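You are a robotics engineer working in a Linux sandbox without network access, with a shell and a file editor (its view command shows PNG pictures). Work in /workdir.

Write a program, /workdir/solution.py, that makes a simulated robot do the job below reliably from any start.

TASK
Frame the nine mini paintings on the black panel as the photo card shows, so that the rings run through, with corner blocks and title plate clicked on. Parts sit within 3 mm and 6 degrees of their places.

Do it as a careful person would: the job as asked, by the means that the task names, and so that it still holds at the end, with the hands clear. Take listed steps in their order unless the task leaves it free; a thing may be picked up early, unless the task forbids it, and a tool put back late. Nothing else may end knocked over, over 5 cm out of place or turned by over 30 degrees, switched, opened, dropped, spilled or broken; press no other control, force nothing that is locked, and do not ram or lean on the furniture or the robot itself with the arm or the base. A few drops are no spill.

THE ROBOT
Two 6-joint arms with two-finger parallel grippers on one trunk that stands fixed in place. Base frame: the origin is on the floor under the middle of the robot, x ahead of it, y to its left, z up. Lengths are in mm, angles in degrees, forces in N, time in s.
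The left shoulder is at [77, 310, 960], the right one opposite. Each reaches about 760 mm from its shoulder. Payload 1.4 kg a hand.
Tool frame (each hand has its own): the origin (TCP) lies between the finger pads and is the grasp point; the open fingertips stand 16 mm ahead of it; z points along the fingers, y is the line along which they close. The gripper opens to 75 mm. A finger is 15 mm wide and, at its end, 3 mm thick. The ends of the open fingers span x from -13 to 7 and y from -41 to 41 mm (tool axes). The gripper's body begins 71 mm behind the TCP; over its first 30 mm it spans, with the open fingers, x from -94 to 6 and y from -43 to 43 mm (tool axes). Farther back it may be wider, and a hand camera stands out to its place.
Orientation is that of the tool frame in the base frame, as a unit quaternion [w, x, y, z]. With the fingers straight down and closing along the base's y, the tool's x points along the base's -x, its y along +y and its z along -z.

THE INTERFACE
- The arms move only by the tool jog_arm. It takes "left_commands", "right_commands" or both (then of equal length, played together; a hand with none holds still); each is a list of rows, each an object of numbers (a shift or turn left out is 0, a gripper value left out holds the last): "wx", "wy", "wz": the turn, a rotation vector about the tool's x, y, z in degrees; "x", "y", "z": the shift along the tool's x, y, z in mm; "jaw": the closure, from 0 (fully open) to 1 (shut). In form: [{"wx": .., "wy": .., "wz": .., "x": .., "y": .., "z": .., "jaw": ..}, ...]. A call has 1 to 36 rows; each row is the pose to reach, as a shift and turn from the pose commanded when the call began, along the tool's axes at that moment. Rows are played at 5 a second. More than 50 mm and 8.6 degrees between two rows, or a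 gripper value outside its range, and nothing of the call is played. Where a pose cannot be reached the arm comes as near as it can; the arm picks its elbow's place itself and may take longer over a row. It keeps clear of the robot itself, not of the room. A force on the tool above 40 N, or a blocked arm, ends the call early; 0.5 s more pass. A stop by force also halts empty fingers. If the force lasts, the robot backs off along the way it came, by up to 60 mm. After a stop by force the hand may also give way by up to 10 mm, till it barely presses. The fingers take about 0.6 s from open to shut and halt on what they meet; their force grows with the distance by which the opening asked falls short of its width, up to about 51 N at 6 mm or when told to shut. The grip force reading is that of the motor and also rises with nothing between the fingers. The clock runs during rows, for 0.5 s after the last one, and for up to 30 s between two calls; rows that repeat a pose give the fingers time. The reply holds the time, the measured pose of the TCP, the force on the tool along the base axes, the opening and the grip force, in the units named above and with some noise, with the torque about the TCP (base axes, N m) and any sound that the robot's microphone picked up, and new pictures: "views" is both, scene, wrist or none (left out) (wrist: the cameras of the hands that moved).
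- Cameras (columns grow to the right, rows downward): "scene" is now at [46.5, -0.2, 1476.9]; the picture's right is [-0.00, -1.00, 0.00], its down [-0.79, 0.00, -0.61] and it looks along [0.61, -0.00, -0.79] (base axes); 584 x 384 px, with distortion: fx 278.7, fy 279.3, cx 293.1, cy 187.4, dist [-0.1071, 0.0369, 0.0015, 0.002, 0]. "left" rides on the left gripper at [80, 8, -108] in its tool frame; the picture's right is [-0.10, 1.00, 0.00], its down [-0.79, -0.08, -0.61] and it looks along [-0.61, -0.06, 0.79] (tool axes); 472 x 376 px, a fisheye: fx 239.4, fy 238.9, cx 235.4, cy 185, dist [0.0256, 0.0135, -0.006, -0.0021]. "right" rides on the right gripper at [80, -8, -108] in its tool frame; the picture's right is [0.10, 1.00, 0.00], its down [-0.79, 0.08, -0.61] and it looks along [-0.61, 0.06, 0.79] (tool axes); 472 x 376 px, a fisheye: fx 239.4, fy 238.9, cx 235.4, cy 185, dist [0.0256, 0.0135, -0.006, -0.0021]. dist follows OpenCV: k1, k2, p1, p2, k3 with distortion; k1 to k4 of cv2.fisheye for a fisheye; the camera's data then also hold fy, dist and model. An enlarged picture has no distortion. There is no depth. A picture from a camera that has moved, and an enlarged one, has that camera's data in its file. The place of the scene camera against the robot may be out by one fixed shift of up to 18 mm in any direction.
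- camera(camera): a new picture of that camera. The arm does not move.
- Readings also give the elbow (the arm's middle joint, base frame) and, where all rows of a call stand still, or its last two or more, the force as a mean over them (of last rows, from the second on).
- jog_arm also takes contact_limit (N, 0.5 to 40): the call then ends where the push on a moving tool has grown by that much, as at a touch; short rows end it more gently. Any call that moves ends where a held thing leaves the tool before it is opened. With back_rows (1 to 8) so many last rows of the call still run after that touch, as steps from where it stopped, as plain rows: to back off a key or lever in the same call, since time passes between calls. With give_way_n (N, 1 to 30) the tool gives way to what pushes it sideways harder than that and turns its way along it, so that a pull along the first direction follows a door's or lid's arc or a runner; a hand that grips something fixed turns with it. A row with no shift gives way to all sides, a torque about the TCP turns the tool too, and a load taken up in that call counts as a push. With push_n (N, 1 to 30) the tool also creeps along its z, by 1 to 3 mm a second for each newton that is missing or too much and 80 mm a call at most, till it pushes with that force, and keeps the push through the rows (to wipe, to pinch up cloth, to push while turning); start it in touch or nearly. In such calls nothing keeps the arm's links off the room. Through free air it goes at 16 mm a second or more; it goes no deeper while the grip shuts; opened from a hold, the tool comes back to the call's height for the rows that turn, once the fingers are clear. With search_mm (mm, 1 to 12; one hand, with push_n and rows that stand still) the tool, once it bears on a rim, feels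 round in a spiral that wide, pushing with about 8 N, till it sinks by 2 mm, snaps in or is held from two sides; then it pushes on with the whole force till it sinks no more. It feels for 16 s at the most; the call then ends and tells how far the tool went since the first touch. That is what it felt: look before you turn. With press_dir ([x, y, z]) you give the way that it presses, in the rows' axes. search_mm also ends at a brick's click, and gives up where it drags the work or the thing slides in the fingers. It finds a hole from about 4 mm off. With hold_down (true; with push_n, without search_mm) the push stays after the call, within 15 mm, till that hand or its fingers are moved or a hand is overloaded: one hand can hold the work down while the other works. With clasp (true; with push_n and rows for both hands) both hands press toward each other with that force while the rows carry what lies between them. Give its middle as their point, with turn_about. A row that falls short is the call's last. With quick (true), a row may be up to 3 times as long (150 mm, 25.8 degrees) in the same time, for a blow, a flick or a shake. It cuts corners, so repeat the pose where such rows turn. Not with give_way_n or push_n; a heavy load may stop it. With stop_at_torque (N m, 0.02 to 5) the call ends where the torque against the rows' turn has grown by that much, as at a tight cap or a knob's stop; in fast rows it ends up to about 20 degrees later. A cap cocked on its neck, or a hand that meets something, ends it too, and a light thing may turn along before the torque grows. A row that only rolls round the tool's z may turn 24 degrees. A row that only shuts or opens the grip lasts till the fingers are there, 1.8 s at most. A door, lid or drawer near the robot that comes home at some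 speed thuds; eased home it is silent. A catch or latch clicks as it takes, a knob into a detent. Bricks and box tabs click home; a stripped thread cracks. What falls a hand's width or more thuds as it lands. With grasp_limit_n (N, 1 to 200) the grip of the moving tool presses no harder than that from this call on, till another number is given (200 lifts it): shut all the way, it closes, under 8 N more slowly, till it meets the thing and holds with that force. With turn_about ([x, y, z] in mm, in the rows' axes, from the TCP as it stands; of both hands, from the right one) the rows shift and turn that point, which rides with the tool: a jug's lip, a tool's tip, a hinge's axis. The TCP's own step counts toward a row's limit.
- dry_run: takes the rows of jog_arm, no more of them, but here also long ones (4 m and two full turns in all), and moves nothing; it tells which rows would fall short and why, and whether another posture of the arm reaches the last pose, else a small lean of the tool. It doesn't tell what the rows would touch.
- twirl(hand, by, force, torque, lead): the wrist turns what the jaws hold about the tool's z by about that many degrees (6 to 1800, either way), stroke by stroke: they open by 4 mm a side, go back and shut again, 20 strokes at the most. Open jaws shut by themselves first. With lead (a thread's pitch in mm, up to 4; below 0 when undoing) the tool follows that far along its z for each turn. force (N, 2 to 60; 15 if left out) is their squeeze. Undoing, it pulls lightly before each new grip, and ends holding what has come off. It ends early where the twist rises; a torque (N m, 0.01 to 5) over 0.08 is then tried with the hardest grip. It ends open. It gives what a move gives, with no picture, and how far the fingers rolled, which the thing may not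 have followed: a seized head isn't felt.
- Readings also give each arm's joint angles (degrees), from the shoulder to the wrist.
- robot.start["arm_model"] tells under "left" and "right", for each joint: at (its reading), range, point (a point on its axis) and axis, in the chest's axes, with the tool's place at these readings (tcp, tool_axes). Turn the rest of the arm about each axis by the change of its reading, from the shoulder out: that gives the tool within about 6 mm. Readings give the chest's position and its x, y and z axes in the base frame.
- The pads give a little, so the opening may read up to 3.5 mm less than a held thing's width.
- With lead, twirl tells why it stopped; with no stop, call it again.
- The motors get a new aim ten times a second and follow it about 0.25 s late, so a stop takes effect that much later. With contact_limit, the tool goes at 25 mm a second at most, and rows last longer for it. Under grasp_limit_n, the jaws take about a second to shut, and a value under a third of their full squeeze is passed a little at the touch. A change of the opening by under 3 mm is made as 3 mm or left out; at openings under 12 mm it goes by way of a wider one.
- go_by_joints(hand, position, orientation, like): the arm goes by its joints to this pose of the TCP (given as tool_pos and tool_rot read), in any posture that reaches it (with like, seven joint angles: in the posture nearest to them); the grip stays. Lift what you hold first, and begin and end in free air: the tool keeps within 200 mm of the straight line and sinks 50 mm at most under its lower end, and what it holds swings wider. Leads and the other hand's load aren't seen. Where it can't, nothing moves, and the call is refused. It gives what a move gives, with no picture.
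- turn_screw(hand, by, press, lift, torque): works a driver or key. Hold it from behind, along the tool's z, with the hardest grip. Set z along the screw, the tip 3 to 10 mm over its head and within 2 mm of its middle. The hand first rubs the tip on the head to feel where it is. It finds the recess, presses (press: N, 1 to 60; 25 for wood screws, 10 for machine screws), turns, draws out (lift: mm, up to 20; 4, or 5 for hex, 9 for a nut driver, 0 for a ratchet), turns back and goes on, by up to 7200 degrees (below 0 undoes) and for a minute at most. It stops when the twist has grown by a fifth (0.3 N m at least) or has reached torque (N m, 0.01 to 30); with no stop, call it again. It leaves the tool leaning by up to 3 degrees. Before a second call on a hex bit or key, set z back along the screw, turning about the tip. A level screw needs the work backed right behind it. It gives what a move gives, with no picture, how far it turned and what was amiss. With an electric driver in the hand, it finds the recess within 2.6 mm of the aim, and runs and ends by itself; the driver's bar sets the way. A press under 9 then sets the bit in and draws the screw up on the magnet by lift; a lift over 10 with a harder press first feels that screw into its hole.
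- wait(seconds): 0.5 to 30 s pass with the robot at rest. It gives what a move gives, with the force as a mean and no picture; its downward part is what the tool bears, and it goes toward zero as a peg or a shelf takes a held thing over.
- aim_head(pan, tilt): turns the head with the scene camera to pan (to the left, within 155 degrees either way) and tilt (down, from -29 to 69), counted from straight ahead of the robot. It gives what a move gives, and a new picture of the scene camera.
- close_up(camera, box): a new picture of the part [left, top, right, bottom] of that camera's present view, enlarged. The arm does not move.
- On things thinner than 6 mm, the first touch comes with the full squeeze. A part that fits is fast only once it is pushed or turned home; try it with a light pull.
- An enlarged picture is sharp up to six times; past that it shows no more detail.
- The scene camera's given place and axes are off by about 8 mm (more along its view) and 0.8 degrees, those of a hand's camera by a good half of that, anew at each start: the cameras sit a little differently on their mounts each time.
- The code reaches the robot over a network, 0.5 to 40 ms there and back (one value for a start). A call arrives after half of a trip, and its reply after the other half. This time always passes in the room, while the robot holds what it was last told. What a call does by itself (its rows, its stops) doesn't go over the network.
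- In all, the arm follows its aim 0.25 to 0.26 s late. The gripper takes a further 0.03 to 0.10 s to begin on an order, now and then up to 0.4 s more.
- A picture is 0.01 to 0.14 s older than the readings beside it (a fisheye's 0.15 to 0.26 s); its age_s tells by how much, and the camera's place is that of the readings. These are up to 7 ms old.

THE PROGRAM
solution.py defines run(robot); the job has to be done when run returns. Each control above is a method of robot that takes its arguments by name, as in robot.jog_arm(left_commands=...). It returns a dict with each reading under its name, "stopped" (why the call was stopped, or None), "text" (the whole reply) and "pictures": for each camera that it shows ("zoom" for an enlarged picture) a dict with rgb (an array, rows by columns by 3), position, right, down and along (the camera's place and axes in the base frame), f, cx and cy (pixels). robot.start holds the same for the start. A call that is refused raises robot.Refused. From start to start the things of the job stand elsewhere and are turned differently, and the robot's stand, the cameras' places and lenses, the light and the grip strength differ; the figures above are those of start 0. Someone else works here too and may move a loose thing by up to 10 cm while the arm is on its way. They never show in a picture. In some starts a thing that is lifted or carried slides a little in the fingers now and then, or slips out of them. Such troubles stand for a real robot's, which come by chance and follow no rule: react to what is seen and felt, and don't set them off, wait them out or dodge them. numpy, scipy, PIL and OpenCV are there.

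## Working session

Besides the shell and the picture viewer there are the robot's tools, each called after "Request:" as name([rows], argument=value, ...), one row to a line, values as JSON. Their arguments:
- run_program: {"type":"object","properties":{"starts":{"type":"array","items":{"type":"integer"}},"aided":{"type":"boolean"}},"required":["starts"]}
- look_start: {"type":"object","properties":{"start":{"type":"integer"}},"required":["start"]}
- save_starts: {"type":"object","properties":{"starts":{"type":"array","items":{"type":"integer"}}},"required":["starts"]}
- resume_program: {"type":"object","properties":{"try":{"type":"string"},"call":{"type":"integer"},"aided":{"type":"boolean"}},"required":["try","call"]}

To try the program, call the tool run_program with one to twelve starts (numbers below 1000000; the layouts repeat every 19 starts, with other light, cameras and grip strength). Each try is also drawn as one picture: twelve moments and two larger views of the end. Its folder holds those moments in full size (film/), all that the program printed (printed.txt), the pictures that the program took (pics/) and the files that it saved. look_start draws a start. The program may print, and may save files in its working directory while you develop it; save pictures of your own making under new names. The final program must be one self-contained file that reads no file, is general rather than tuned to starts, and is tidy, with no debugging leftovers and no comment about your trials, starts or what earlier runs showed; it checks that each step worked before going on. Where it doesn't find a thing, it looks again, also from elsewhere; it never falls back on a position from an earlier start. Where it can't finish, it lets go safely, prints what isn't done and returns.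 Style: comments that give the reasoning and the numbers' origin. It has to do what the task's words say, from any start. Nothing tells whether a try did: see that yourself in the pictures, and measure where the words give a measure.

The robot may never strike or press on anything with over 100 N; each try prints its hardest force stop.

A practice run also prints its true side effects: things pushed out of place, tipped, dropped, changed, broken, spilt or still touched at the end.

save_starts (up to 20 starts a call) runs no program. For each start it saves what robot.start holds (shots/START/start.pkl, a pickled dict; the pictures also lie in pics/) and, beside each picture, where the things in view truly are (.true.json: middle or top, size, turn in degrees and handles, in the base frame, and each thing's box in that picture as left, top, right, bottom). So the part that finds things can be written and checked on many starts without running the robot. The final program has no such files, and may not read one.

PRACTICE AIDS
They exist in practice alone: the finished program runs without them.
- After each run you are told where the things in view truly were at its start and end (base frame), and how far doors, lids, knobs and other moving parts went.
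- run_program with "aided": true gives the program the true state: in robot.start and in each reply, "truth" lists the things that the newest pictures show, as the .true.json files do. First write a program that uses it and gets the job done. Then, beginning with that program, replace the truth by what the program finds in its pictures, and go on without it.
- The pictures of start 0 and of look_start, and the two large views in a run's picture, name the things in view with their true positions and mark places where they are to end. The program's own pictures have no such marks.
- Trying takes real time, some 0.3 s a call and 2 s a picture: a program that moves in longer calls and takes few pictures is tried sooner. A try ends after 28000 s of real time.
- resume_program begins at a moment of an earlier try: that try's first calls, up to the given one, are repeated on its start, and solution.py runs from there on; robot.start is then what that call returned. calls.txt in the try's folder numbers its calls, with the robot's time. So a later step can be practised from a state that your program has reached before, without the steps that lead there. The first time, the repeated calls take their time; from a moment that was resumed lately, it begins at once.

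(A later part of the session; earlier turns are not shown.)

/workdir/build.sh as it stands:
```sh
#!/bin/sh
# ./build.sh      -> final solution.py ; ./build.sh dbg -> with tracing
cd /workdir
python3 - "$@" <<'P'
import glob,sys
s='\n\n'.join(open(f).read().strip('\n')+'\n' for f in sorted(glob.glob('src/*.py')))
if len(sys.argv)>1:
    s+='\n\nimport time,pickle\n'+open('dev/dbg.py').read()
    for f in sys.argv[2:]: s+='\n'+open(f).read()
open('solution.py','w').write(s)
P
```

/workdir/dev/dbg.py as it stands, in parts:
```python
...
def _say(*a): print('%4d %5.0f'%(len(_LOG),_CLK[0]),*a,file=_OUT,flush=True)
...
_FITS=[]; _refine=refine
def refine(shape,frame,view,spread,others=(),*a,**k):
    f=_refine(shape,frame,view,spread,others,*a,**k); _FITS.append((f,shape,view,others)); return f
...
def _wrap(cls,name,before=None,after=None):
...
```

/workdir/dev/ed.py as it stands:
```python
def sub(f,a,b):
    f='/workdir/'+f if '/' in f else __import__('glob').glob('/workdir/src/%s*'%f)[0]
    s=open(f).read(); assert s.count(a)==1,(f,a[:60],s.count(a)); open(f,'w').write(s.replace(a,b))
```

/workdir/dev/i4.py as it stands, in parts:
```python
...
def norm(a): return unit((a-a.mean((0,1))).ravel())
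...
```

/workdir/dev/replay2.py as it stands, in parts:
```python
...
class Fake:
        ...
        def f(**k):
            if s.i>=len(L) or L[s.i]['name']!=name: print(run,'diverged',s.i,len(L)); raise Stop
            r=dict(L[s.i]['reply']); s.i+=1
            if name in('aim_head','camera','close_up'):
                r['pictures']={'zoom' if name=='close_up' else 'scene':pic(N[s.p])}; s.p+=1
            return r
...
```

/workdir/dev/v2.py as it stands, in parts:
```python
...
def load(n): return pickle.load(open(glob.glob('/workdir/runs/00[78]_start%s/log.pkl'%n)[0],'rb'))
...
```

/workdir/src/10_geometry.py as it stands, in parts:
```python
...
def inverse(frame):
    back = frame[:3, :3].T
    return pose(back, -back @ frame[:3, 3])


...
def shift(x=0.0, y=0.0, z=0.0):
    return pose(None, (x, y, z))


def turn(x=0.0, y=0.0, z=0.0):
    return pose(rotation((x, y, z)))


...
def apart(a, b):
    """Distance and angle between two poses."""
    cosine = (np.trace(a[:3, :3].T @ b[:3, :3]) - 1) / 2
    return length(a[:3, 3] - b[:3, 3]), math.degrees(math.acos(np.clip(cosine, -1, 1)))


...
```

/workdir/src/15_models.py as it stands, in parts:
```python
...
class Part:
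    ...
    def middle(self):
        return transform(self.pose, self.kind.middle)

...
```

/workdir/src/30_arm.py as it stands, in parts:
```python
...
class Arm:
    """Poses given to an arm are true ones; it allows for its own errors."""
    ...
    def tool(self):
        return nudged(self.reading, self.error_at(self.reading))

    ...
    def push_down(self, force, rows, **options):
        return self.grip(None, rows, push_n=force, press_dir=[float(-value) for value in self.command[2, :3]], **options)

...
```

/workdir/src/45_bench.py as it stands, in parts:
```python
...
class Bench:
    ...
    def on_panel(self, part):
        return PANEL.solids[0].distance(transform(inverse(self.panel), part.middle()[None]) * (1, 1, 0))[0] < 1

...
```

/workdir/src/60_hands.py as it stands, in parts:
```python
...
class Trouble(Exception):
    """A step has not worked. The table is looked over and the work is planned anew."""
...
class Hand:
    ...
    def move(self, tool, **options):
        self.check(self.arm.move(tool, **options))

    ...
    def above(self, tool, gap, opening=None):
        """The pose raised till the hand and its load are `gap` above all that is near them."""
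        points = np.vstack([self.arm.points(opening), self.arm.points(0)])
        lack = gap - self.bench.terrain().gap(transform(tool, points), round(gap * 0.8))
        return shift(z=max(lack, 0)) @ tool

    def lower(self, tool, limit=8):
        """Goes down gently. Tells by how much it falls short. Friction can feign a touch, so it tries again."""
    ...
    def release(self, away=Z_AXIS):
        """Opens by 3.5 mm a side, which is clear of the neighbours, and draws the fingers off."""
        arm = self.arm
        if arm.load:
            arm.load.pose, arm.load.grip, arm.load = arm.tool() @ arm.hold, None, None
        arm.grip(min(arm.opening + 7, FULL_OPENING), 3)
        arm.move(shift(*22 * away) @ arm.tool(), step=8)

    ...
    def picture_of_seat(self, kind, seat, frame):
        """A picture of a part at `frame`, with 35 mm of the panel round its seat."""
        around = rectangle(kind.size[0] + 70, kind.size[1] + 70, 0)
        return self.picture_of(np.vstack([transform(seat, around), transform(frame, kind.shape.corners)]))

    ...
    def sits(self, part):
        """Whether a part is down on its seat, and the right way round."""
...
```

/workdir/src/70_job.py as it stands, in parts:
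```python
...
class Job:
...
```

```bash
cd /workdir && cat src/20_vision.py src/40_card.py
```

```text
# ----------------------------------------------------------------------------
# Pictures, and fitting a shape's edges to them.
# ----------------------------------------------------------------------------

def given_pose(picture):
    """The camera pose that comes with a picture."""
    u, _, vt = np.linalg.svd(np.array([picture['right'], picture['down'], picture['along']]).T)
    return pose(u @ vt, picture['position'])


def sample(image, pixels):
    flat = pixels.reshape(-1, 2).astype(np.float32)
    rows = -(-len(flat) // 1024)
    padded = np.zeros((rows * 1024, 2), np.float32)
    padded[:len(flat)] = flat
    values = cv2.remap(image, padded.reshape(rows, 1024, 2), None, cv2.INTER_LINEAR,
                       borderMode=cv2.BORDER_REPLICATE)
    return values.reshape(rows * 1024, -1)[:len(flat)].reshape(*pixels.shape[:-1], -1)


class View:
    """A picture, its lens, the camera's pose, and the robot's own parts in it."""

    def __init__(self, picture, camera, screens=()):
        self.image = picture['rgb'].astype(np.float32)
        self.height, self.width = self.image.shape[:2]
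        self.f = picture['f']
        self.focal = np.array([picture['f'], picture.get('fy', picture['f'])])
        self.centre = np.array([picture['cx'], picture['cy']])
        self.lens, self.dist = picture.get('model'), picture.get('dist')
        self.camera = camera
        self.screens = list(screens)  # (shape, pose in the camera's frame, margin)
        self.slopes = {}
        self.heed = np.ones((self.height, self.width), np.float32)

    def project(self, points):
        local = transform(inverse(self.camera), points)
        flat = local[..., :2] / np.maximum(local[..., 2:], 1e-3)
        square = np.minimum((flat ** 2).sum(axis=-1, keepdims=True), 1e6)
        if self.lens == 'fisheye':
            radius = np.sqrt(square) + 1e-9
            angle = np.minimum(np.arctan(radius), 1.35)
            flat = flat / radius * angle * np.polyval([*self.dist[3::-1], 1], angle ** 2)
        elif self.lens:
            flat = flat * (1 + self.dist[0] * square + self.dist[1] * square ** 2)
        return flat * self.focal + self.centre

    def rays(self, pixels):
        """Lines of sight through pixels of a picture without distortion."""
        flat = (np.asarray(pixels, float) - self.centre) / self.focal
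        return np.concatenate([flat, np.ones_like(flat[..., :1])], axis=-1) @ self.camera[:3, :3].T

    def on_level(self, pixels, z):
        rays, eye = self.rays(pixels), self.camera[:3, 3]
        return eye + rays * (z - eye[2]) / np.minimum(rays[..., 2:], -1e-3)

    def inside(self, pixels, border=3):
        result = ((pixels >= border) & (pixels <= (self.width - 1 - border, self.height - 1 - border))).all(axis=-1)
        if self.lens == 'fisheye':  # its corners are dark beyond about one radian
            result &= np.linalg.norm((pixels - self.centre) / self.focal, axis=-1) < 1.0
        return result

    def hidden(self, points, others=()):
        """Which points lie behind the robot's parts or the (shape, pose) pairs in `others`."""
        eye = self.camera[:3, 3]
        screens = [(s, self.camera @ p, m) for s, p, m in self.screens] + [(s, p, 0.0) for s, p in others]
        result = np.zeros(len(points), bool)
        if len(points):
            # Stopping short keeps a point from being hidden by what it rests on.
            short = points + 1.5 * unit(eye - points)
            for shape, frame, margin in screens:
                back = inverse(frame)
                result |= shape.hides(transform(back, eye), transform(back, short), margin)
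        return result

    def outline(self, shape, frame):
        """The pixels that a shape covers."""
        mask = np.zeros((self.height, self.width), np.uint8)
        for solid in shape.solids:
            corners = np.clip(self.project(transform(frame, solid.hull())), -3000, 3000)
            cv2.fillConvexPoly(mask, cv2.convexHull(np.round(corners * 8).astype(np.int32)), 1, shift=3)
        return mask > 0

    def explain(self, things):
        """Marks the edges of known things. They count little toward anything else."""
        self.heed[:] = 1
        for shape, frame in things:
            edges = Edges(self, shape, frame, [thing for thing in things if thing[1] is not frame], spacing=3.0)
            for (x, y) in np.round(edges.pixels).astype(int):
                self.heed[y - 1:y + 2, x - 1:x + 2] = 0.15

    def flat(self, frame, width, height, step):
        """The colours of a rectangle about a frame's origin, with its y upward."""
        x, y = (np.arange(step / 2 - side / 2, side / 2, step) for side in (width, height))
        points = transform(frame, np.dstack([*np.meshgrid(x, -y), np.zeros((len(y), len(x)))]))
        pixels = self.project(points)
        blur = np.clip(0.4 * length(pixels[0, 1] - pixels[0, 0]), 0.3, 10)
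        return sample(cv2.GaussianBlur(self.image, (0, 0), blur), pixels)

    def slope(self, blur):
        """Colour gradients, scaled so that a step of one grey level gives one."""
        if blur not in self.slopes:
            smooth = cv2.GaussianBlur(self.image, (0, 0), blur)
            scale = math.sqrt(2 * np.pi * (blur ** 2 + 1)) / 8
            self.slopes[blur] = [cv2.Sobel(smooth, -1, dx, 1 - dx, scale=scale) for dx in (1, 0)]
        return self.slopes[blur]


class Edges:
    """The points on a shape's edges that one view should show."""

    def __init__(self, view, shape, frame, others, spacing=6.0, border=3):
        eye = transform(inverse(frame), view.camera[:3, 3])
        points, along, weights, rim, out = shape.edges_seen(eye, spacing / view.f)
        world = transform(frame, points)
        keep = view.inside(view.project(world), border)
        keep &= (world - view.camera[:3, 3]) @ view.camera[:3, 2] > 10
        keep[keep] = ~view.hidden(world[keep], others)
        self.view, self.points, self.rim, self.weights = view, world[keep], rim[keep], weights[keep]
        self.yellow, self.pixels = shape.yellow, view.project(self.points)
        self.tangents = unit(view.project(self.points + 0.1 * along[keep] @ frame[:3, :3].T) - self.pixels)
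        self.normals = self.tangents[:, ::-1] * (1, -1)
        outward = view.project(self.points + 0.1 * out[keep] @ frame[:3, :3].T) - self.pixels
        self.normals *= np.sign((self.normals * outward).sum(axis=1, keepdims=True) + 1e-12)

    def across(self, offsets):
        return self.pixels[:, None] + offsets[None, :, None] * self.normals[:, None]

    def colours(self, offsets):
        line = self.across(offsets)
        return sample(self.view.image, np.stack([line + k * self.tangents[:, None] for k in range(-2, 3)])).mean(axis=0)

    def steps(self, reach):
        """Colour steps across the edges: their offsets in pixels and their clearness, 0 to 1."""
        offsets, colours = np.arange(-reach, reach + 1), self.colours(np.arange(-reach - 2, reach + 3))
        change = np.linalg.norm(colours[:, 2:] - colours[:, :-2], axis=2)
        before, here, after = change[:, :-2], change[:, 1:-1], change[:, 2:]
        peak = (here > before) & (here >= after) & self.view.inside(self.across(offsets), 1)
        fine = 0.5 * (before - after) / np.minimum(before - 2 * here + after, -1e-6)
        # The grain gives steps of about 6 levels. Sharpening puts a weak echo two
        # pixels beside each strong step; it is no edge.
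        echo = here < 0.4 * cv2.dilate(here, np.ones((1, 7), np.uint8))
        clear = here ** 2 / (here ** 2 + 14.0 ** 2)
        if self.yellow:  # hue is blurred over some 3 pixels
            clear *= ramp(tints(self.colours(offsets - 3), self.colours(offsets + 3))[1], 0.05, 0.3)
        return offsets + np.clip(fine, -0.5, 0.5), np.where(peak & ~echo, clear, 0)

    def jacobian(self, pivot):
        """Pixels across each edge for a shift (mm) and a turn about the pivot (degrees)."""
        by_shift = np.column_stack([((self.view.project(self.points + 0.05 * axis) - self.pixels)
                                     * self.normals).sum(axis=1) / 0.05 for axis in np.eye(3)])
        return np.hstack([by_shift, np.radians(np.cross(self.points - pivot, by_shift))])


class Fit:
    """A fitted pose, the share of its edges that was found, and how sure it is."""

    def __init__(self, frame, support=0.0, count=0, covariance=None):
        self.pose, self.support, self.count = frame, support, count
        self.covariance = np.eye(6) * 1e4 if covariance is None else covariance


def refine(shape, frame, view, spread, others=(), reaches=(10, 5, 3, 3), pivot=None, prior=None):
    """Moves a shape until its edges lie on the picture's edges.

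    `spread` holds how far the prior pose may be off: three shifts and three
    turns about the pivot, along the base axes.
    """
    prior = frame if prior is None else prior
    anchor = transform(inverse(prior), prior[:3, 3] if pivot is None else pivot)
    stiffness = np.diag(1 / np.asarray(spread, float) ** 2)
    result = Fit(frame)
    for reach in reaches:
        edges, centre = Edges(view, shape, frame, others), transform(frame, anchor)
        if len(edges.points) < 8:
            return Fit(frame)
        jacobian, (offsets, clear) = edges.jacobian(centre), edges.steps(reach)
        weights = edges.weights * sample(view.heed, edges.pixels)[:, 0]
        # Up to a third of a thing's edges may fall on those of known things by chance.
        whole = max(weights.sum(), 0.7 * edges.weights.sum())
        drift = np.r_[centre - transform(prior, anchor), rotation_vector(frame[:3, :3] @ prior[:3, :3].T)]
        step, rows = np.zeros(6), np.arange(len(weights))
        for width in np.geomspace(reach / 1.5, max(0.8, reach / 5), 7):
            misses = offsets - (jacobian @ step)[:, None]
            votes = clear * np.exp(-0.5 * (misses / width) ** 2)
            best = votes.argmax(axis=1)
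            # Neighbouring points err together, so each counts as 1.5 px of error.
            trust = weights * votes[rows, best] / max(1.5, width) ** 2
            normal = jacobian.T @ (jacobian * trust[:, None]) + stiffness
            step += np.linalg.solve(normal, jacobian.T @ (trust * misses[rows, best]) - stiffness @ (drift + step))
        frame = shift(*step[:3]) @ turn_about(step[3:], centre) @ frame
        found = (clear * np.exp(-0.5 * ((offsets - (jacobian @ step)[:, None]) / 1.2) ** 2)).max(axis=1)
        result = Fit(frame, float(weights @ found / whole), len(weights), np.linalg.inv(normal))
    return result


def edge_scores(view, pixels, normals, weights, blur):
    """Mean clearness of the edges across the normals, for each row of pixels."""
    across, down = (sample(s, pixels) for s in view.slope(blur))
    nx, ny = normals[..., :1], normals[..., 1:]
    right = ((across * nx + down * ny) ** 2).sum(axis=-1)
    wrong = ((across * ny - down * nx) ** 2).sum(axis=-1)
    clear = right / (right + 3 * wrong + 25.0 ** 2) * view.inside(pixels, 1)
    return (clear * sample(view.heed, pixels)[..., 0]) @ weights / weights.sum()


def moved_scores(view, shape, frame, moves, others=(), blur=1.2):
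    """How well a shape lies on edges after each of these shifts."""
    edges = Edges(view, shape, frame, others, spacing=4.0)
    if len(edges.points) < 8:
        return np.zeros(len(moves))
    some = slice(None, None, 1 + len(edges.points) // 90)
    return edge_scores(view, view.project(edges.points[some] + moves[:, None]), edges.normals[some], edges.weights[some], blur)


def slide_guesses(shape, frame, view, others, angle, count=3, rolls=(0,), scales=(1,)):
    """Poses that lay the shape on edges when it is slid over the picture by up to `angle`."""
    edges = Edges(view, shape, frame, others, spacing=9.0, border=0)
    if len(edges.points) < 8:
        return [frame]
    some = slice(None, None, 1 + len(edges.points) // 160)
    points, normals, weights = edges.points[some], edges.normals[some], edges.weights[some]
    eye, middle = view.camera[:3, 3], points.mean(axis=0)
    ray = unit(middle - eye)
    first = unit(np.cross(ray, view.camera[:3, 1]))
    second = np.cross(ray, first)
    stride = max(angle / 10, math.degrees(2.5 / view.f))
    blur = round(min(5.0, max(1.5, 0.6 * math.radians(stride) * view.f)))
    ticks = np.arange(-math.ceil(angle / stride), math.ceil(angle / stride) + 1) * stride
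    grid = np.array([(a, b) for a in ticks for b in ticks if math.hypot(a, b) <= angle + stride / 2])
    swings = Rotation.from_rotvec(np.radians(grid @ [first, second])).as_matrix()
    found = []
    for roll, scale in itertools.product(rolls, scales):
        change = shift(*(middle - eye) * (scale - 1)) @ turn_about(ray * roll, eye)
        moved = np.einsum('nij,pj->npi', swings, transform(change, points) - eye) + eye
        scores = edge_scores(view, view.project(moved), normals, weights, blur)
        found += [(scores[i], grid[i], pose(swings[i], eye - swings[i] @ eye) @ change)
                  for i in np.argsort(-scores)[:25]]
    chosen = []
    for _, place, change in sorted(found, key=lambda item: -item[0]):
        if len(chosen) < count and all(length(place - other) > 1.5 * stride for other, _ in chosen):
            chosen.append((place, change))
    return [change @ frame for _, change in chosen]


# ----------------------------------------------------------------------------
# Colours, and the photo card.
# ----------------------------------------------------------------------------

def tints(colours, grey):
    """Redness, yellowness and lightness against a grey, as logarithms, so that shade tells little."""
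    red, green, blue = np.moveaxis(np.log((np.maximum(colours, 0) + 10) / (np.asarray(grey) + 10)), -1, 0)
    return red - green, green - blue, (red + green + blue) / 3


def ramp(values, low, high):
    return np.clip((values - low) / (high - low), 0, 1)


def standardised(values):
    return unit((values - values.mean()).ravel())


class Card:
    """The photo card: a drawing of the finished panel, in the panel's own proportions."""

    DRAWING = np.array([[-128.0, 128, 0], [128, 128, 0], [128, -160, 0], [-128, -160, 0]])
    FOOT = np.array([0, -176.0, 0])  # the white margin below the drawing is 16 wide

    def __init__(self, view, frame):
        # `frame` lays the drawing at full size on the lines of sight through it.
        self.frame, self.eye = frame, view.camera[:3, 3]
        self.cells = [self.rings(view, frame @ shift(*seat[:2, 3])) for seat in PAINTING.seats]
        self.title = self.script(view, frame @ PLATE.seats[0], 66, 12)

    @classmethod
    def find(cls, view):
        """The dark quadrilateral that has nine coloured cells with black between them, or None."""
        grey = np.log(cv2.GaussianBlur(view.image, (0, 0), 0.7).mean(axis=2) + 10)
        lens = np.array([[view.f, 0, view.centre[0]], [0, view.f, view.centre[1]], [0, 0, 1]])
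        ticks = np.abs((np.arange(-94, 96, 4) + PITCH / 2) % PITCH - PITCH / 2) < 25
        pattern = standardised(np.outer(ticks, ticks).astype(float))
        best, found = 0.6, None
        for level in np.linspace(*np.percentile(grey, (1, 80)), 14):
            for contour in cv2.findContours(np.uint8(grey < level), cv2.RETR_LIST, cv2.CHAIN_APPROX_SIMPLE)[0]:
                corners = cv2.approxPolyDP(cv2.convexHull(contour), 4, True)[:, 0].astype(float)
                if len(corners) != 4 or cv2.contourArea(contour) < (0.12 * view.f) ** 2:
                    continue
                corners = corners[np.argsort(np.arctan2(*(corners - corners.mean(axis=0)).T[::-1]))]
                _, vector, place = cv2.solvePnP(cls.DRAWING, corners, lens, None, flags=cv2.SOLVEPNP_SQPNP)
                frame = view.camera @ pose(cv2.Rodrigues(vector)[0], place[:, 0])
                likeness = pattern @ standardised(np.log(view.flat(frame, 192, 192, 4).max(axis=2) + 10))
                if likeness > best:
                    best, found = likeness, frame
        return None if found is None else cls(view, found)

    def obstacle(self, level):
        """The card and the room behind it, where its stand is. Its foot is on the table."""
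        foot = transform(self.frame, self.FOOT)
        scale = (self.eye[2] - level) / (self.eye[2] - foot[2])
        size = 320 * scale
        frame = pose(self.frame[:3, :3], self.eye + scale * (foot - self.eye))
        return Shape(block(size + 8, size + 8, -40, 4, (0, size / 2))), frame

    @staticmethod
    def rings(view, frame):
        """The borders between a face's colours. Glare adds white, which goes with the channels' mean."""
        colours = view.flat(frame, 44, 44, 2)
        colours -= colours.mean(axis=2, keepdims=True)
        return cv2.GaussianBlur(colours, (0, 0), 0.7) - cv2.GaussianBlur(colours, (0, 0), 3)

    def likeness(self, view, frame):
        """How like a painting's face is to each cell, for each quarter turn of its frame.

        It is over 0.7 for the right one and at least 0.08 less for all others.
        """
        face = self.rings(view, frame @ shift(z=PAINTING.size[2]))
        return np.array([[standardised(cell) @ standardised(np.rot90(face, -k)) for k in range(4)]
                         for cell in self.cells])

    @staticmethod
    def script(view, frame, width, height):
        """Dark strokes of about a millimetre, without the shade of their ground."""
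        grey = np.float32(np.log(view.flat(frame, width, height, 0.5).mean(axis=2) + 10))
        return cv2.GaussianBlur(grey, (0, 0), 6) - cv2.GaussianBlur(grey, (0, 0), 1)

    def title_match(self, view, frame):
        """How like the plate's title is to the card's: about 0.8 the right way round, else 0.4."""
        face = self.script(view, frame @ shift(z=PLATE.size[2]), 76, 18)
        return max(cv2.matchTemplate(face, cv2.resize(self.title, None, fx=scale, fy=scale), cv2.TM_CCOEFF_NORMED).max()
                   for scale in (0.95, 0.98, 1.01, 1.04, 1.07))
```

```bash
cd /workdir/dev && cat sheet.py | head -30; ls ../runs/032_start66/ov | sed -n 45,75p; sed -n 106,135p ../runs/032_start66/trace.txt | cut -c1-220
```

```text
import cv2,numpy as np,sys
def sheet(ims,out,cols=4,size=None,labels=None):
    ims=[cv2.imread(i) if isinstance(i,str) else i for i in ims]
    if size: ims=[cv2.resize(i,None,fx=size/max(i.shape[:2]),fy=size/max(i.shape[:2]),interpolation=cv2.INTER_AREA if size<max(i.shape[:2]) else cv2.INTER_CUBIC) for i in ims]
    H=max(i.shape[0] for i in ims); W=max(i.shape[1] for i in ims)
    cols=min(cols,len(ims)); rows=-(-len(ims)//cols)
    o=np.zeros((rows*H,cols*W,3),np.uint8)
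    for k,i in enumerate(ims):
        y,x=k//cols*H,k%cols*W
        o[y:y+i.shape[0],x:x+i.shape[1]]=i
        cv2.putText(o,str(labels[k] if labels else k),(x+3,y+16),0,0.55,(0,0,255),2)
    cv2.imwrite(out,o)
if __name__=='__main__':
    sheet(sys.argv[4:],sys.argv[1],int(sys.argv[2]),int(sys.argv[3]) or None,[f.split('/')[-1][:-4] for f in sys.argv[4:]])
0112_inspcorn.jpg
0112_panel.jpg
0115_panel.jpg
0121_titl.jpg
0124_titl.jpg
0129_holdtitl.jpg
0133_holdtitl.jpg
0133_panel.jpg
0136_holdtitl.jpg
0136_panel.jpg
0139_holdtitl.jpg
0139_panel.jpg
0143_insptitl.jpg
0143_panel.jpg
0150_survey.jpg
0153_titl.jpg
0156_titl.jpg
0159_titl.jpg
0164_holdtitl.jpg
0167_holdtitl.jpg
0167_panel.jpg
0170_holdtitl.jpg
0170_panel.jpg
0173_holdtitl.jpg
0173_panel.jpg
0177_insptitl.jpg
0177_panel.jpg
0180_panel.jpg
0186_rail.jpg
0189_rail.jpg
0194_holdrail.jpg
 167   205   load s0.78 n53/9 [-1.1  0.2  2.1  0.  -2.  -0. ] w 21.4
 167   205   loc panel s0.84 n576/1 arm [ 2.5 -1.4 -5.5 -0.6  0.8 -0. ] thing [-0.3  0.1  0.   0.  -0.  -0. ]
 167   205    seat [ 3.4  2.5 36.5 -0.9 -2.7  0.1] zmax 37.6
 170   208   load s0.70 n50/9 [ 0. -0.  0.  0. -0. -0.] w 21.4
 170   208   loc panel s0.83 n439/1 arm [ 0.3 -0.4 -0.8 -0.   0.1  0.1] thing [-0.1  0.1  0.   0.   0.  -0. ]
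 170   208    seat [-0.1  0.1  9.7 -0.3 -0.1 -0. ] zmax 9.7
 171   209   lower short 1.4 F [-0.9  0.1  2.5]
 173   210   load s0.81 n46/9 [-0.3 -0.1  0.7  0.  -0.9 -0. ] w 21.4
 173   210   loc panel s0.83 n418/1 arm [ 0.3 -0.1  0.1  0.   0.  -0. ] thing [-0.1  0.  -0.  -0.  -0.   0. ]
 173   210    seat [ 0.2  0.3 -0.2 -0.2 -1.   0. ] zmax 0.2
 177   214   loc panel s0.86 n487/1 arm [ 0.2 -0.8 -1.3 -0.1  0.2 -0.2] thing [-0.1  0.2  0.   0.   0.   0. ]
 177   214   SITS title plate True s0.88 n84/3 0.83[ 0.1  0.7 -0.  -2.7 -0.1  0. ] 0.88[ 0.2 -1.2 -0.9  0.2  0.  -0. ] 0.88[ 0.2 -1.2 -0.9  0.2  0.  -0. ]
 180   218   loc panel s0.77 n659/1 arm [-0.2  1.5 -0.4  0.   0.3  0.1] thing [ 0.  -0.3  0.   0.  -0.   0. ]
 182   221    ! ['heard: snap']
 183   223   PRESS title plate True
 183   223 STEP rail [ 510.1 -496.8  770. ] right cost 3.3 lean 20 seat 1 [-111.    0.    0.] real 379
 186   227   loc rail s0.85 n119/1 arm [-0.3 -0.7  0.2  0.1  0.  -0. ] thing [ 0.3  1.5 -0.  -0.1 -0.   0.2]
 189   229   loc rail s0.84 n114/1 arm [ 0.1  0.1  0.1  0.1 -0.   0. ] thing [-0.1 -0.2 -0.  -0.   0.  -0. ]
 190   231   lower short 1.2 F [0.6 1.5 1.1]
 191   233   shut 20 19.6
 194   235   load s0.90 n99/9 [-0.6 -0.1 -0.4  0.1 -0.1  0.1] w 19.6
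 197   241   load s0.86 n89/2 [ 0. -0. -0. -0. -0. -0.] w 19.6
 197   241   loc panel s0.74 n563/1 arm [-0.3 -0.9 -1.2 -0.5 -0.3  0.1] thing [ 0.1  0.1  0.   0.   0.  -0. ]
 197   241    seat [ 2.3  0.7 44.3  0.7  0.2  0.6] zmax 44.4
 200   243   load s0.86 n86/2 [ 0. -0. -0. -0. -0. -0.] w 19.6
 200   243   loc panel s0.75 n499/1 arm [ 0.1 -0.1 -0.  -0.1 -0.2  0.1] thing [-0.  0.  0.  0.  0. -0.]
 200   243    seat [ 0.7  0.9 15.   0.2  0.2 -0.1] zmax 15.1
 203   245   load s0.85 n86/2 [ 0. -0. -0. -0. -0. -0.] w 19.6
 203   245   loc panel s0.73 n498/1 arm [ 0.  -0.1 -0.1 -0.  -0.   0. ] thing [-0.  0.  0.  0.  0. -0.]
 203   245    seat [ 0.7  1.  14.8  0.2  0.1 -0.1] zmax 15.0
```

```bash
cd /workdir/runs/032_start66/ov && python3 ../../../dev/sheet.py ../../../view/a.jpg 3 520 0139_holdtitl.jpg 0143_insptitl.jpg 0153_titl.jpg 0159_titl.jpg 0403_panel.jpg 0407_panel.jpg; sed -n 255,276p ../trace.txt | cut -c1-180
```

```text
 389   463   load s0.95 n80/9 [ 1.7 -0.   3.2  0.  -1.5  0. ] w 49.1
 389   463   loc panel s0.64 n746/4 arm [-0.4  5.4 -2.8  0.4 -0.2  0. ] thing [ 0.1 -0.6  0.   0.   0.  -0. ]
 389   463    seat [-6.8 -0.6 26.7 -0.1 -0.9 -0.1] zmax 27.0
 392   465   load s0.92 n75/2 [ 0.  0.  0. -0. -0.  0.] w 49.1
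 392   465   loc panel s0.67 n645/4 arm [ 0.   1.6 -0.6  0.1 -0.2  0.1] thing [-0.  -0.6  0.   0.   0.  -0. ]
 392   465    seat [-2.6  0.2 10.7  0.   0.2  0.3] zmax 10.8
 395   467   load s0.90 n75/2 [-0.  0. -0. -0. -0.  0.] w 49.1
 395   467   loc panel s0.67 n654/4 arm [-0.4  0.5 -0.2  0.1 -0.   0. ] thing [ 0.2 -0.3  0.  -0.   0.  -0. ]
 395   467    seat [-2.1 -0.8 11.9 -0.1  0.5 -0.1] zmax 12.1
 398   469   load s0.90 n74/2 [-0. -0. -0.  0. -0.  0.] w 49.1
 398   469   loc panel s0.67 n659/4 arm [ 0.1  0.3 -0.4  0.1 -0.1  0. ] thing [-0.  -0.2  0.  -0.   0.  -0. ]
 398   469    seat [-0.1  0.9 11.6  0.2  0.1 -0. ] zmax 11.6
 399   471    ! ["stopped in row 4 (left hand): the force on the tool changed by as much as was asked; the commanded pose now lies on the row's line, as far along as the tool got"]
 400   472    ! ["stopped in row 3 (left hand): the force on the tool changed by as much as was asked; the commanded pose now lies on the row's line, as far along as the tool got"]
 401   474    ! ["stopped in row 4 (left hand): the force on the tool changed by as much as was asked; the commanded pose now lies on the row's line, as far along as the tool got"]
 401   474   lower short 13.1 F [ 1.4 -0.5 -0.1]
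 403   474   load s0.91 n71/9 [ 0.2 -0.  -0.2 -0.   2.7  0. ] w 49.1
 403   474   loc panel s0.67 n643/4 arm [-0.8  0.3 -0.7  0.1 -0.  -0.1] thing [ 0.2 -0.1  0.  -0.   0.   0. ]
 403   474    seat [ 0.7 -1.2  8.9 -0.3  2.5  0. ] zmax 9.7
 407   478   load s0.77 n66/9 [-0.8  0.  -1.3 -0.1  2.3  0.2] w 49.1
 407   478   loc panel s0.28 n720/4 NONE
 407   478 TROUBLE the panel is not where it was
```

View /workdir/view/a.jpg

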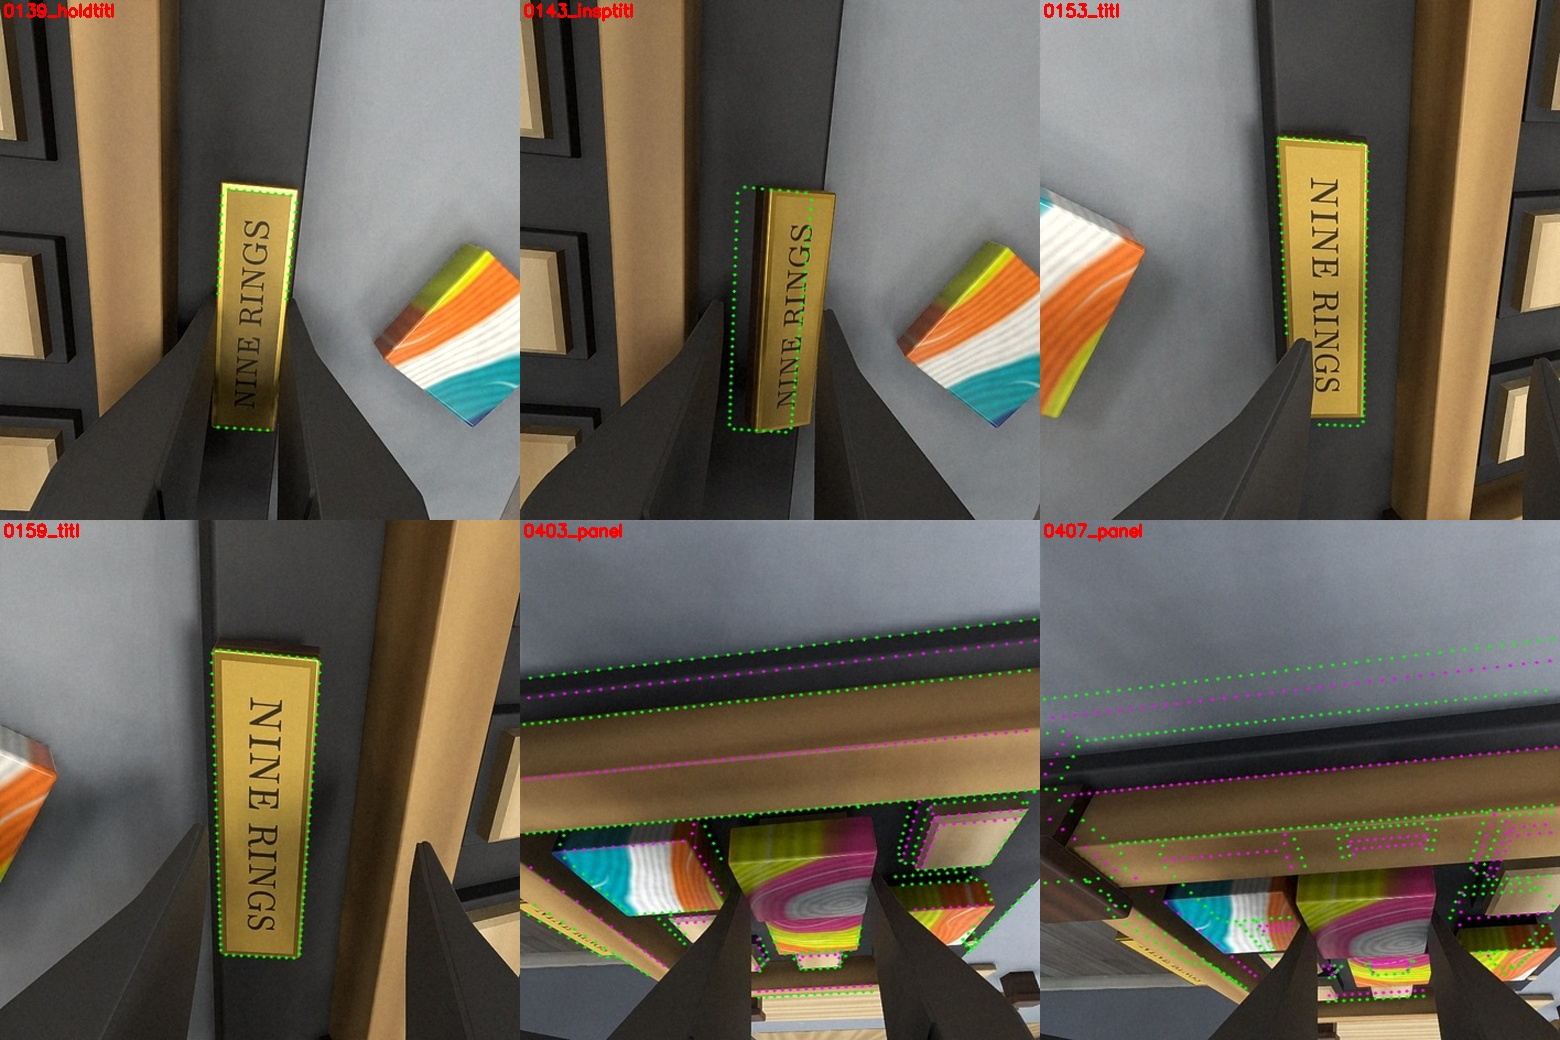

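```bash
cd /workdir && sed -n 247,256p runs/032_start66/trace.txt | cut -c1-180; python3 - <<'P'
import pickle
L=pickle.load(open('runs/032_start66/log.pkl','rb'))['log']
for i in range(386,412):
    e=L[i]; r=e['reply']
    if e['name']=='close_up': continue
    c=e['args'].get('left_commands')
    print(i+1,e['name'],r.get('left_tool_pos'),r.get('left_wrist_force'),r.get('left_moment'),r.get('left_joint angles'),c and {k:round(v,1) for k,v in c[-1].items()})
P
```

```text
 374   436   loc panel s0.68 n1063/4 arm [-0.1 -0.3 -0.7  0.1 -0.   0. ] thing [ 0.   0.1  0.  -0.   0.  -0. ]
 374   436   SITS painting 5 True s0.96 n92/3 0.96[0.4 0.3 0.8 0.3 0.1 0. ] 0.96[0.4 0.3 0.8 0.3 0.1 0. ] 0.38[-1.4  0.   8.3  0.3 -0.   0.3]
 374   436 STEP painting 4 [378.2 340.3 761. ] left cost 5.1 lean 25 seat 3 [-64.    0.    7.5] real 686
 378   449   loc pain s0.91 n155/4 arm [-4.7  1.2  8.9 -0.  -0.8  0. ] thing [ 1.4  0.8 -0.2  0.   0.1 -0.1]
 381   451   loc pain s0.90 n164/1 arm [-0.4  0.2  1.  -0.1 -0.1 -0. ] thing [ 0.4 -0.5 -0.2  0.   0.   0. ]
 382   452   lower short 0.2 F [-0.9  1.1  0.8]
 383   455   shut 50 49.5
 386   457   load s0.91 n171/9 [ 0.9  0.1 -0.3 -0.2  0.1  0.2] w 49.5
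 389   463   load s0.95 n80/9 [ 1.7 -0.   3.2  0.  -1.5  0. ] w 49.1
 389   463   loc panel s0.64 n746/4 arm [-0.4  5.4 -2.8  0.4 -0.2  0. ] thing [ 0.1 -0.6  0.   0.   0.  -0. ]
387 jog_arm [447.2, -90.6, 814.0] [0.5, 1.0, 0.5] [-0.06, -0.01, -0.03] [43.0, 68.5, 0.0, 35.6, 60.6, 72.8, -40.5] {'x': -335.3, 'y': -248.9, 'z': 112.9, 'wx': 14.5, 'wy': 2.1, 'wz': 37.1}
388 wait [445.4, -88.6, 810.1] [-2.4, 2.1, -0.5] [-0.01, -0.03, -0.03] [42.9, 68.4, 0.0, 36.4, 60.3, 72.7, -40.5] None
390 jog_arm [445.5, -94.4, 795.3] [3.1, -3.2, -0.9] [-0.02, 0.0, -0.02] [43.6, 73.5, 0.0, 29.7, 62.8, 73.7, -39.8] {'x': -0.4, 'y': 1.0, 'z': 17.2, 'wx': -0.0, 'wy': 1.0, 'wz': -0.0}
391 wait [446.3, -94.7, 794.8] [0.5, -0.9, -0.5] [-0.02, 0.02, 0.0] [43.6, 73.4, 0.0, 29.9, 62.4, 73.7, -39.8] None
393 jog_arm [446.0, -95.7, 795.2] [-3.1, 2.1, 0.7] [-0.02, -0.03, 0.0] [43.7, 75.3, 0.0, 26.0, 64.9, 73.7, -40.0] {'x': -2.1, 'y': -0.2, 'z': 0.1, 'wx': 0.1, 'wy': -0.1, 'wz': 0.2}
394 wait [446.1, -95.8, 796.1] [1.6, -1.4, 0.8] [0.02, 0.01, 0.02] [43.7, 75.4, 0.0, 25.6, 65.1, 73.7, -40.1] None
396 jog_arm [447.9, -97.8, 795.8] [-0.1, -0.5, 0.5] [-0.01, 0.0, 0.04] [43.7, 75.5, 0.0, 25.6, 64.4, 73.7, -40.0] {'x': -1.0, 'y': 0.6, 'z': 0.4, 'wx': -0.1, 'wy': -0.2, 'wz': 0.0}
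397 wait [447.6, -97.7, 795.9] [1.5, -1.0, 0.7] [-0.01, 0.01, 0.0] [43.7, 75.5, 0.0, 25.6, 64.5, 73.7, -40.0] None
399 jog_arm [447.4, -96.6, 792.3] [-1.5, 1.8, -0.2] [-0.02, -0.02, -0.03] [43.7, 74.5, 0.0, 28.4, 62.7, 73.8, -40.0] {'x': 4.6, 'y': 0.2, 'z': 11.7, 'wx': 0.1, 'wy': -0.1, 'wz': -0.0}
400 jog_arm [447.4, -97.8, 793.6] [-0.8, 1.3, -0.8] [0.02, 0.01, 0.04] [43.8, 74.3, 0.0, 28.4, 62.7, 73.8, -39.9] {'x': 2.7, 'y': -0.3, 'z': 8.8, 'wx': 0.2, 'wy': -0.1, 'wz': 0.0}
401 jog_arm [447.9, -99.2, 795.8] [1.4, -0.5, -0.1] [0.0, 0.01, 0.05] [43.6, 73.6, 0.0, 29.5, 61.7, 73.1, -39.7] {'x': 4.6, 'y': -0.2, 'z': 9.6, 'wx': 0.3, 'wy': -0.0, 'wz': 0.0}
402 wait [446.7, -98.1, 793.4] [2.9, -2.3, 1.2] [0.03, -0.02, -0.01] [43.6, 75.4, 0.0, 26.4, 63.9, 73.2, -39.8] None
404 jog_arm [446.3, -97.9, 804.9] [1.0, -0.4, -0.4] [0.01, -0.02, -0.03] [43.7, 76.6, 0.0, 21.2, 68.0, 73.2, -39.8] {'x': -4.5, 'y': -0.6, 'z': -11.1, 'wx': 0.0, 'wy': 0.0, 'wz': -0.0}
405 jog_arm [454.5, -103.5, 808.9] [-3.3, 4.0, 9.7] [0.16, -0.17, 0.07] [43.2, 67.8, 0.0, 38.8, 54.1, 71.9, -40.1] {'x': 5.5, 'y': 2.0, 'z': 8.4, 'wx': -0.3, 'wy': -2.6, 'wz': 0.2}
406 wait [445.8, -98.1, 802.9] [-4.2, 4.8, 7.3] [-0.12, -0.16, 0.0] [43.1, 68.4, 0.0, 38.7, 56.2, 71.1, -40.1] None
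408 jog_arm [445.9, -97.0, 797.8] [-2.5, 2.6, 0.5] [-0.02, 0.01, -0.02] [43.1, 68.8, 0.0, 38.8, 56.1, 71.3, -40.1] {'x': 0.0, 'y': 0.0, 'z': 0.0, 'wx': 0.0, 'wy': 0.0, 'wz': 0.0}
409 jog_arm [440.2, 83.4, 779.8] [-0.6, -0.2, 1.7] [-0.04, 0.03, -0.03] [32.3, 37.6, 0.0, 103.2, 17.2, 104.4, 30.5] {'x': 171.6, 'y': 5.2, 'z': -57.8, 'wx': -39.9, 'wy': -3.0, 'wz': -78.2}
410 wait [440.2, 83.4, 779.8] [-1.2, -1.1, -0.1] [0.0, 0.02, 0.0] [32.3, 37.6, 0.0, 103.2, 17.2, 104.4, 30.5] None
412 jog_arm [441.6, 83.8, 768.5] [-2.2, 1.3, 4.9] [-0.09, -0.12, -0.02] [31.3, 40.7, 0.0, 100.1, 19.7, 102.3, 30.5] {'x': 6.3, 'y': 0.8, 'z': 12.1, 'wx': 0.3, 'wy': 3.3, 'wz': -0.4}
```

```bash
cd /workdir && python3 - <<'P'
import pickle,glob,re,numpy as np
# force before and after the lift for every pick
for d in sorted(glob.glob('runs/03[012]*')):
    try: L=pickle.load(open(d+'/log.pkl','rb'))['log']
    except Exception as e: continue
    out=[]
    for i,e in enumerate(L[:-3]):
        if 'grasp_limit_n' in e['args'] and L[i+2]['name']=='wait':
            h='left' if 'left_commands' in e['args'] else 'right'
            out.append(L[i+2]['reply'][h+'_wrist_force'][2])
    out=np.array(out)
    if len(out): print(d,len(out),'Fz after lift: mean %.1f sd %.1f min %.1f max %.1f'%(out.mean(),out.std(),out.min(),out.max()))
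P
```

```text
runs/030_start42 1 Fz after lift: mean -0.4 sd 0.0 min -0.4 max -0.4
runs/030_start48 1 Fz after lift: mean -1.1 sd 0.0 min -1.1 max -1.1
runs/030_start55 2 Fz after lift: mean -0.1 sd 0.1 min -0.2 max 0.0
runs/031_start51 24 Fz after lift: mean -0.5 sd 0.5 min -1.4 max 0.5
runs/031_start53 22 Fz after lift: mean -0.8 sd 0.5 min -1.8 max 0.0
runs/031_start56 21 Fz after lift: mean -0.7 sd 0.5 min -1.7 max 0.5
runs/031_start62 24 Fz after lift: mean -0.6 sd 0.4 min -1.4 max 0.1
runs/031_start64 24 Fz after lift: mean -0.7 sd 0.4 min -1.6 max 0.4
runs/031_start76 25 Fz after lift: mean -0.7 sd 0.6 min -2.0 max 0.5
runs/032_start61 26 Fz after lift: mean -0.8 sd 0.5 min -1.6 max 0.0
runs/032_start66 29 Fz after lift: mean -0.7 sd 0.6 min -1.8 max 0.4
runs/032_start70 4 Fz after lift: mean -2.1 sd 2.2 min -5.8 max 0.0
runs/032_start71 24 Fz after lift: mean -0.7 sd 0.5 min -1.8 max 0.1
runs/032_start83 25 Fz after lift: mean -0.7 sd 0.7 min -1.8 max 0.9
runs/032_start95 25 Fz after lift: mean -0.6 sd 0.6 min -1.8 max 0.6
```

```bash
cd /workdir && python3 - <<'P'
import pickle,glob,re,numpy as np
for d in sorted(glob.glob('runs/02[5-9]*')+glob.glob('runs/03[12]*')):
    try: L=pickle.load(open(d+'/log.pkl','rb'))['log']
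    except Exception as e: continue
    out=[]
    for i,e in enumerate(L[:-3]):
        if e['args'].get('push_n',0)>20:
            h='left' if 'left_commands' in e['args'] else 'right'
            p0=np.array(L[i-1]['reply'][h+'_tool_pos']);p1=np.array(e['reply'][h+'_tool_pos'])
            out.append('%d:%.0f/%.0f%s'%(e['args']['push_n'],e['reply'][h+'_wrist_force'][2],np.linalg.norm((p1-p0)[:2]),'*' if e['reply'].get('heard') else 'L' if L[i+1]['reply'].get('heard') else '-'))
    n=sum(1 for e in L if e['reply'].get('heard')=='snap')
    print(d[5:],n,*out)
P
```

```text
025_start42 3 26:25/2* 26:27/1* 26:25/2*
025_start51 1 26:26/1*
025_start54 2 26:26/2* 26:26/1- 26:25/5*
025_start55 3 26:25/2* 26:25/2* 26:26/2*
027_start42 5 26:26/1* 26:26/2* 26:25/1* 26:23/1* 26:25/2*
027_start51 4 26:27/2- 30:29/3- 30:29/3- 26:26/2* 26:26/2* 26:24/1* 26:25/0*
027_start54 5 26:24/2* 26:26/2* 26:26/2* 26:23/2* 26:23/1*
027_start55 5 26:25/1* 26:25/0* 26:26/1* 26:25/2* 26:26/1*
031_start51 5 26:26/2* 26:26/1* 26:27/2* 26:24/2* 26:24/1*
031_start53 5 26:26/1* 26:24/1* 26:27/0* 26:26/2* 26:25/0*
031_start56 5 26:26/1* 26:25/1* 26:26/2* 26:25/0* 26:25/1*
031_start62 5 26:27/1* 26:25/1* 26:26/1* 26:25/1* 26:24/1*
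031_start64 5 26:24/1* 26:24/1* 26:26/1* 26:25/0* 26:24/1*
031_start76 5 26:26/1* 26:26/2* 26:24/2* 26:24/1* 26:24/1*
032_start61 5 26:27/1* 26:25/1* 26:26/1* 26:24/1* 26:26/1*
032_start66 5 26:25/1* 26:27/2* 26:25/1* 26:24/2* 26:26/1*
032_start70 1 26:25/3L
032_start71 5 26:26/2* 26:25/1* 26:26/2* 26:23/1* 26:25/1*
032_start83 5 26:25/2* 26:26/1* 26:25/1* 26:25/1* 26:23/1*
032_start95 5 26:25/1* 26:25/1* 26:25/2* 26:25/1* 26:27/1*
```

```bash
cd /workdir/dev && cat ed.py && python3 - <<'P'
from ed import sub
sub('60','''        part.grip, part.clicked, part.looks = (arm, grasp), False, 0
        self.move(self.above(arm.tool(), 18), step=12)
''','''        part.grip, part.looks = (arm, grasp), 0
        if self.bench.on_panel(part) and not self.comes_off(part):
            return False
        self.move(self.above(arm.tool(), 18), step=12)
''')
sub('60','''    def check_load(self):
''','''    def comes_off(self, part):
        """Tries a gripped part with a light pull. If it is fast, the panel rises with it and is set down again."""
        arm, bench, start = self.arm, self.bench, self.arm.tool()
        self.move(shift(z=15) @ start, step=5)
        view = arm.view(self.picture_of_seat(part.kind, part.pose, arm.tool() @ arm.hold), load=True)
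        stayed, risen = (refine(bench.assembly(), frame, view, [2, 2, 2, 1.5, 1.5, 1], pivot=part.middle()).support
                         for frame in (bench.panel, arm.tool() @ inverse(start) @ bench.panel))
        # At rest, a part and the joints' friction read as under 2 N; the panel adds up to 5 N.
        if arm.force[2] > -3.3 and risen < max(stayed, 0.45):
            return True
        self.lower(start)
        self.release()
        bench.fasten(part)
        raise Trouble(f'the {part} is fast on the panel after all')

    def check_load(self):
''')
sub('60','''        if self.bench.on_panel(part) and not self.comes_off(part):
            return False
''','''        if self.bench.on_panel(part):
            self.try_pull(part)
''')
sub('60','''    def comes_off(self, part):''','''    def try_pull(self, part):''')
sub('60','''        if arm.force[2] > -3.3 and risen < max(stayed, 0.45):
            return True
        self.lower(start)
        self.release()
        bench.fasten(part)
        raise Trouble(f'the {part} is fast on the panel after all')
''','''        if arm.force[2] < -3.3 or risen > max(stayed, 0.45):
            self.lower(start)
            self.release()
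            bench.fasten(part)
            raise Trouble(f'the {part} is fast on the panel after all')
''')
sub('60','''        if self.sits(part) and part.kind.clicks and not part.clicked:
''','''        if not part.clicked and self.sits(part) and part.kind.clicks:
''')
sub('60','''        doubtful = kind.clicks and not part.clicked and fit.support < 0.48
''','''        doubtful = kind.clicks and fit.support < 0.48
''')
sub('60','''        arm.push_down(30 if part.presses else 26, 8)  # push fits are said to take up to about 25 N
        part.clicked, part.presses = arm.snaps > snaps, part.presses + 1
        arm.move(shift(z=28) @ arm.tool(), step=7)
''','''        arm.push_down(30 if part.presses else 28, 10)  # push fits are said to take up to about 25 N
        arm.move(shift(z=28) @ arm.tool(), step=7)
        part.clicked, part.presses = arm.snaps > snaps, part.presses + 1
''')
sub('45','''    def assembly(self, *left_out):''','''    def fasten(self, part):
        """Takes a part that does not come off the panel as home on the nearest seat, the way round that it is."""
        frames = [(seat, self.panel @ frame @ turn(z=yaw)) for seat, frame in enumerate(part.kind.seats)
                  for yaw in range(0, 360, min(part.kind.same, 180))]
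        part.seat, part.pose = min(frames, key=lambda item: sum(apart(item[1], part.pose)))
        part.home = part.clicked = True

    def assembly(self, *left_out):''')
sub('45','''                part.home &= part.looks > 2 or (score''','''                part.home &= part.clicked or part.looks > 2 or (score''')
sub('70','''            notes += [f'no click heard from a {part}' for part in home if kind.clicks and not part.clicked]
''','''            notes += [f'no click heard from a {part}' for part in home if kind.clicks and not part.clicked]
            notes += [f'the {part} is fast the wrong way round' for part in home
                      if kind.same == 360 and apart(part.pose, self.bench.panel @ kind.seats[part.seat])[1] > 90]
''')
P
grep -n "clicked" ../src/*.py
```

```text
def sub(f,a,b):
    f='/workdir/'+f if '/' in f else __import__('glob').glob('/workdir/src/%s*'%f)[0]
    s=open(f).read(); assert s.count(a)==1,(f,a[:60],s.count(a)); open(f,'w').write(s.replace(a,b))
../src/15_models.py:97:        self.clicked = False
../src/45_bench.py:315:        part.home = part.clicked = True
../src/45_bench.py:465:                part.home &= part.clicked or part.looks > 2 or (score > 0.35 and self.seems_home(survey, part, fit))
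../src/60_hands.py:388:        part.seat, part.pose, part.clicked = seat, self.bench.panel @ goal, arm.snaps > snaps
../src/60_hands.py:394:        if not part.clicked and self.sits(part) and part.kind.clicks:
../src/60_hands.py:397:            if not part.clicked and part.presses < self.MOST_PRESSES:
../src/60_hands.py:446:        part.clicked, part.presses = arm.snaps > snaps, part.presses + 1
../src/70_job.py:151:            notes += [f'no click heard from a {part}' for part in home if kind.clicks and not part.clicked]
```

```bash
cd /workdir/dev && python3 - <<'P'
from ed import sub
sub('45','''        part.seat, part.pose = min(frames, key=lambda item: sum(apart(item[1], part.pose)))
        part.home = part.clicked = True
''','''        seat, frame = min(frames, key=lambda item: sum(apart(item[1], part.pose)))
        if apart(frame, part.pose)[0] < part.kind.entry + 5:
            part.seat, part.pose, part.home, part.clicked = seat, frame, True, True
''')
sub('45','''as home on the nearest seat, the way round that it is."""''','''as home on the seat under it, the way round that it is."""''')
P
cat >> dbg.py <<'P'
def _a_pull(s,c,r,p): _say('  PULL',p,'F',s.arm.force,*['%.2f'%f[0].support for f in _FITS[:2]])
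_wrap(Hand,'try_pull',_clr,_a_pull)
_wrap(Arm,'close_up',None,lambda s,c,r,*a,**k:setattr(s,'_f',s.force))
P
sed -i "s/'F',s.arm.force,\*\['%.2f'%f\[0\].support/'F',s.arm._f,*['%.2f'%f[0].support/" dbg.py
cat > x_deaf.py <<'P'
Arm.listen=lambda s,reply:None
_asm=Job.advance
def _adv(s):
    if sum(p.clicked for p in s.bench.parts)>=3: raise SystemExit_()
    return _asm(s)
class SystemExit_(Exception): pass
Job.advance=_adv
_run2=run
def run(robot):
    try: _run2(robot)
    except SystemExit_: print('stopped test')
P
cd .. && ./build.sh dbg dev/x_deaf.py && python3 dev/replay2.py 025_start54
```

```text
No click from the corner block: it is seated anew.
Looking again: the corner block is not where it was
025_start54 diverged 123 257
```

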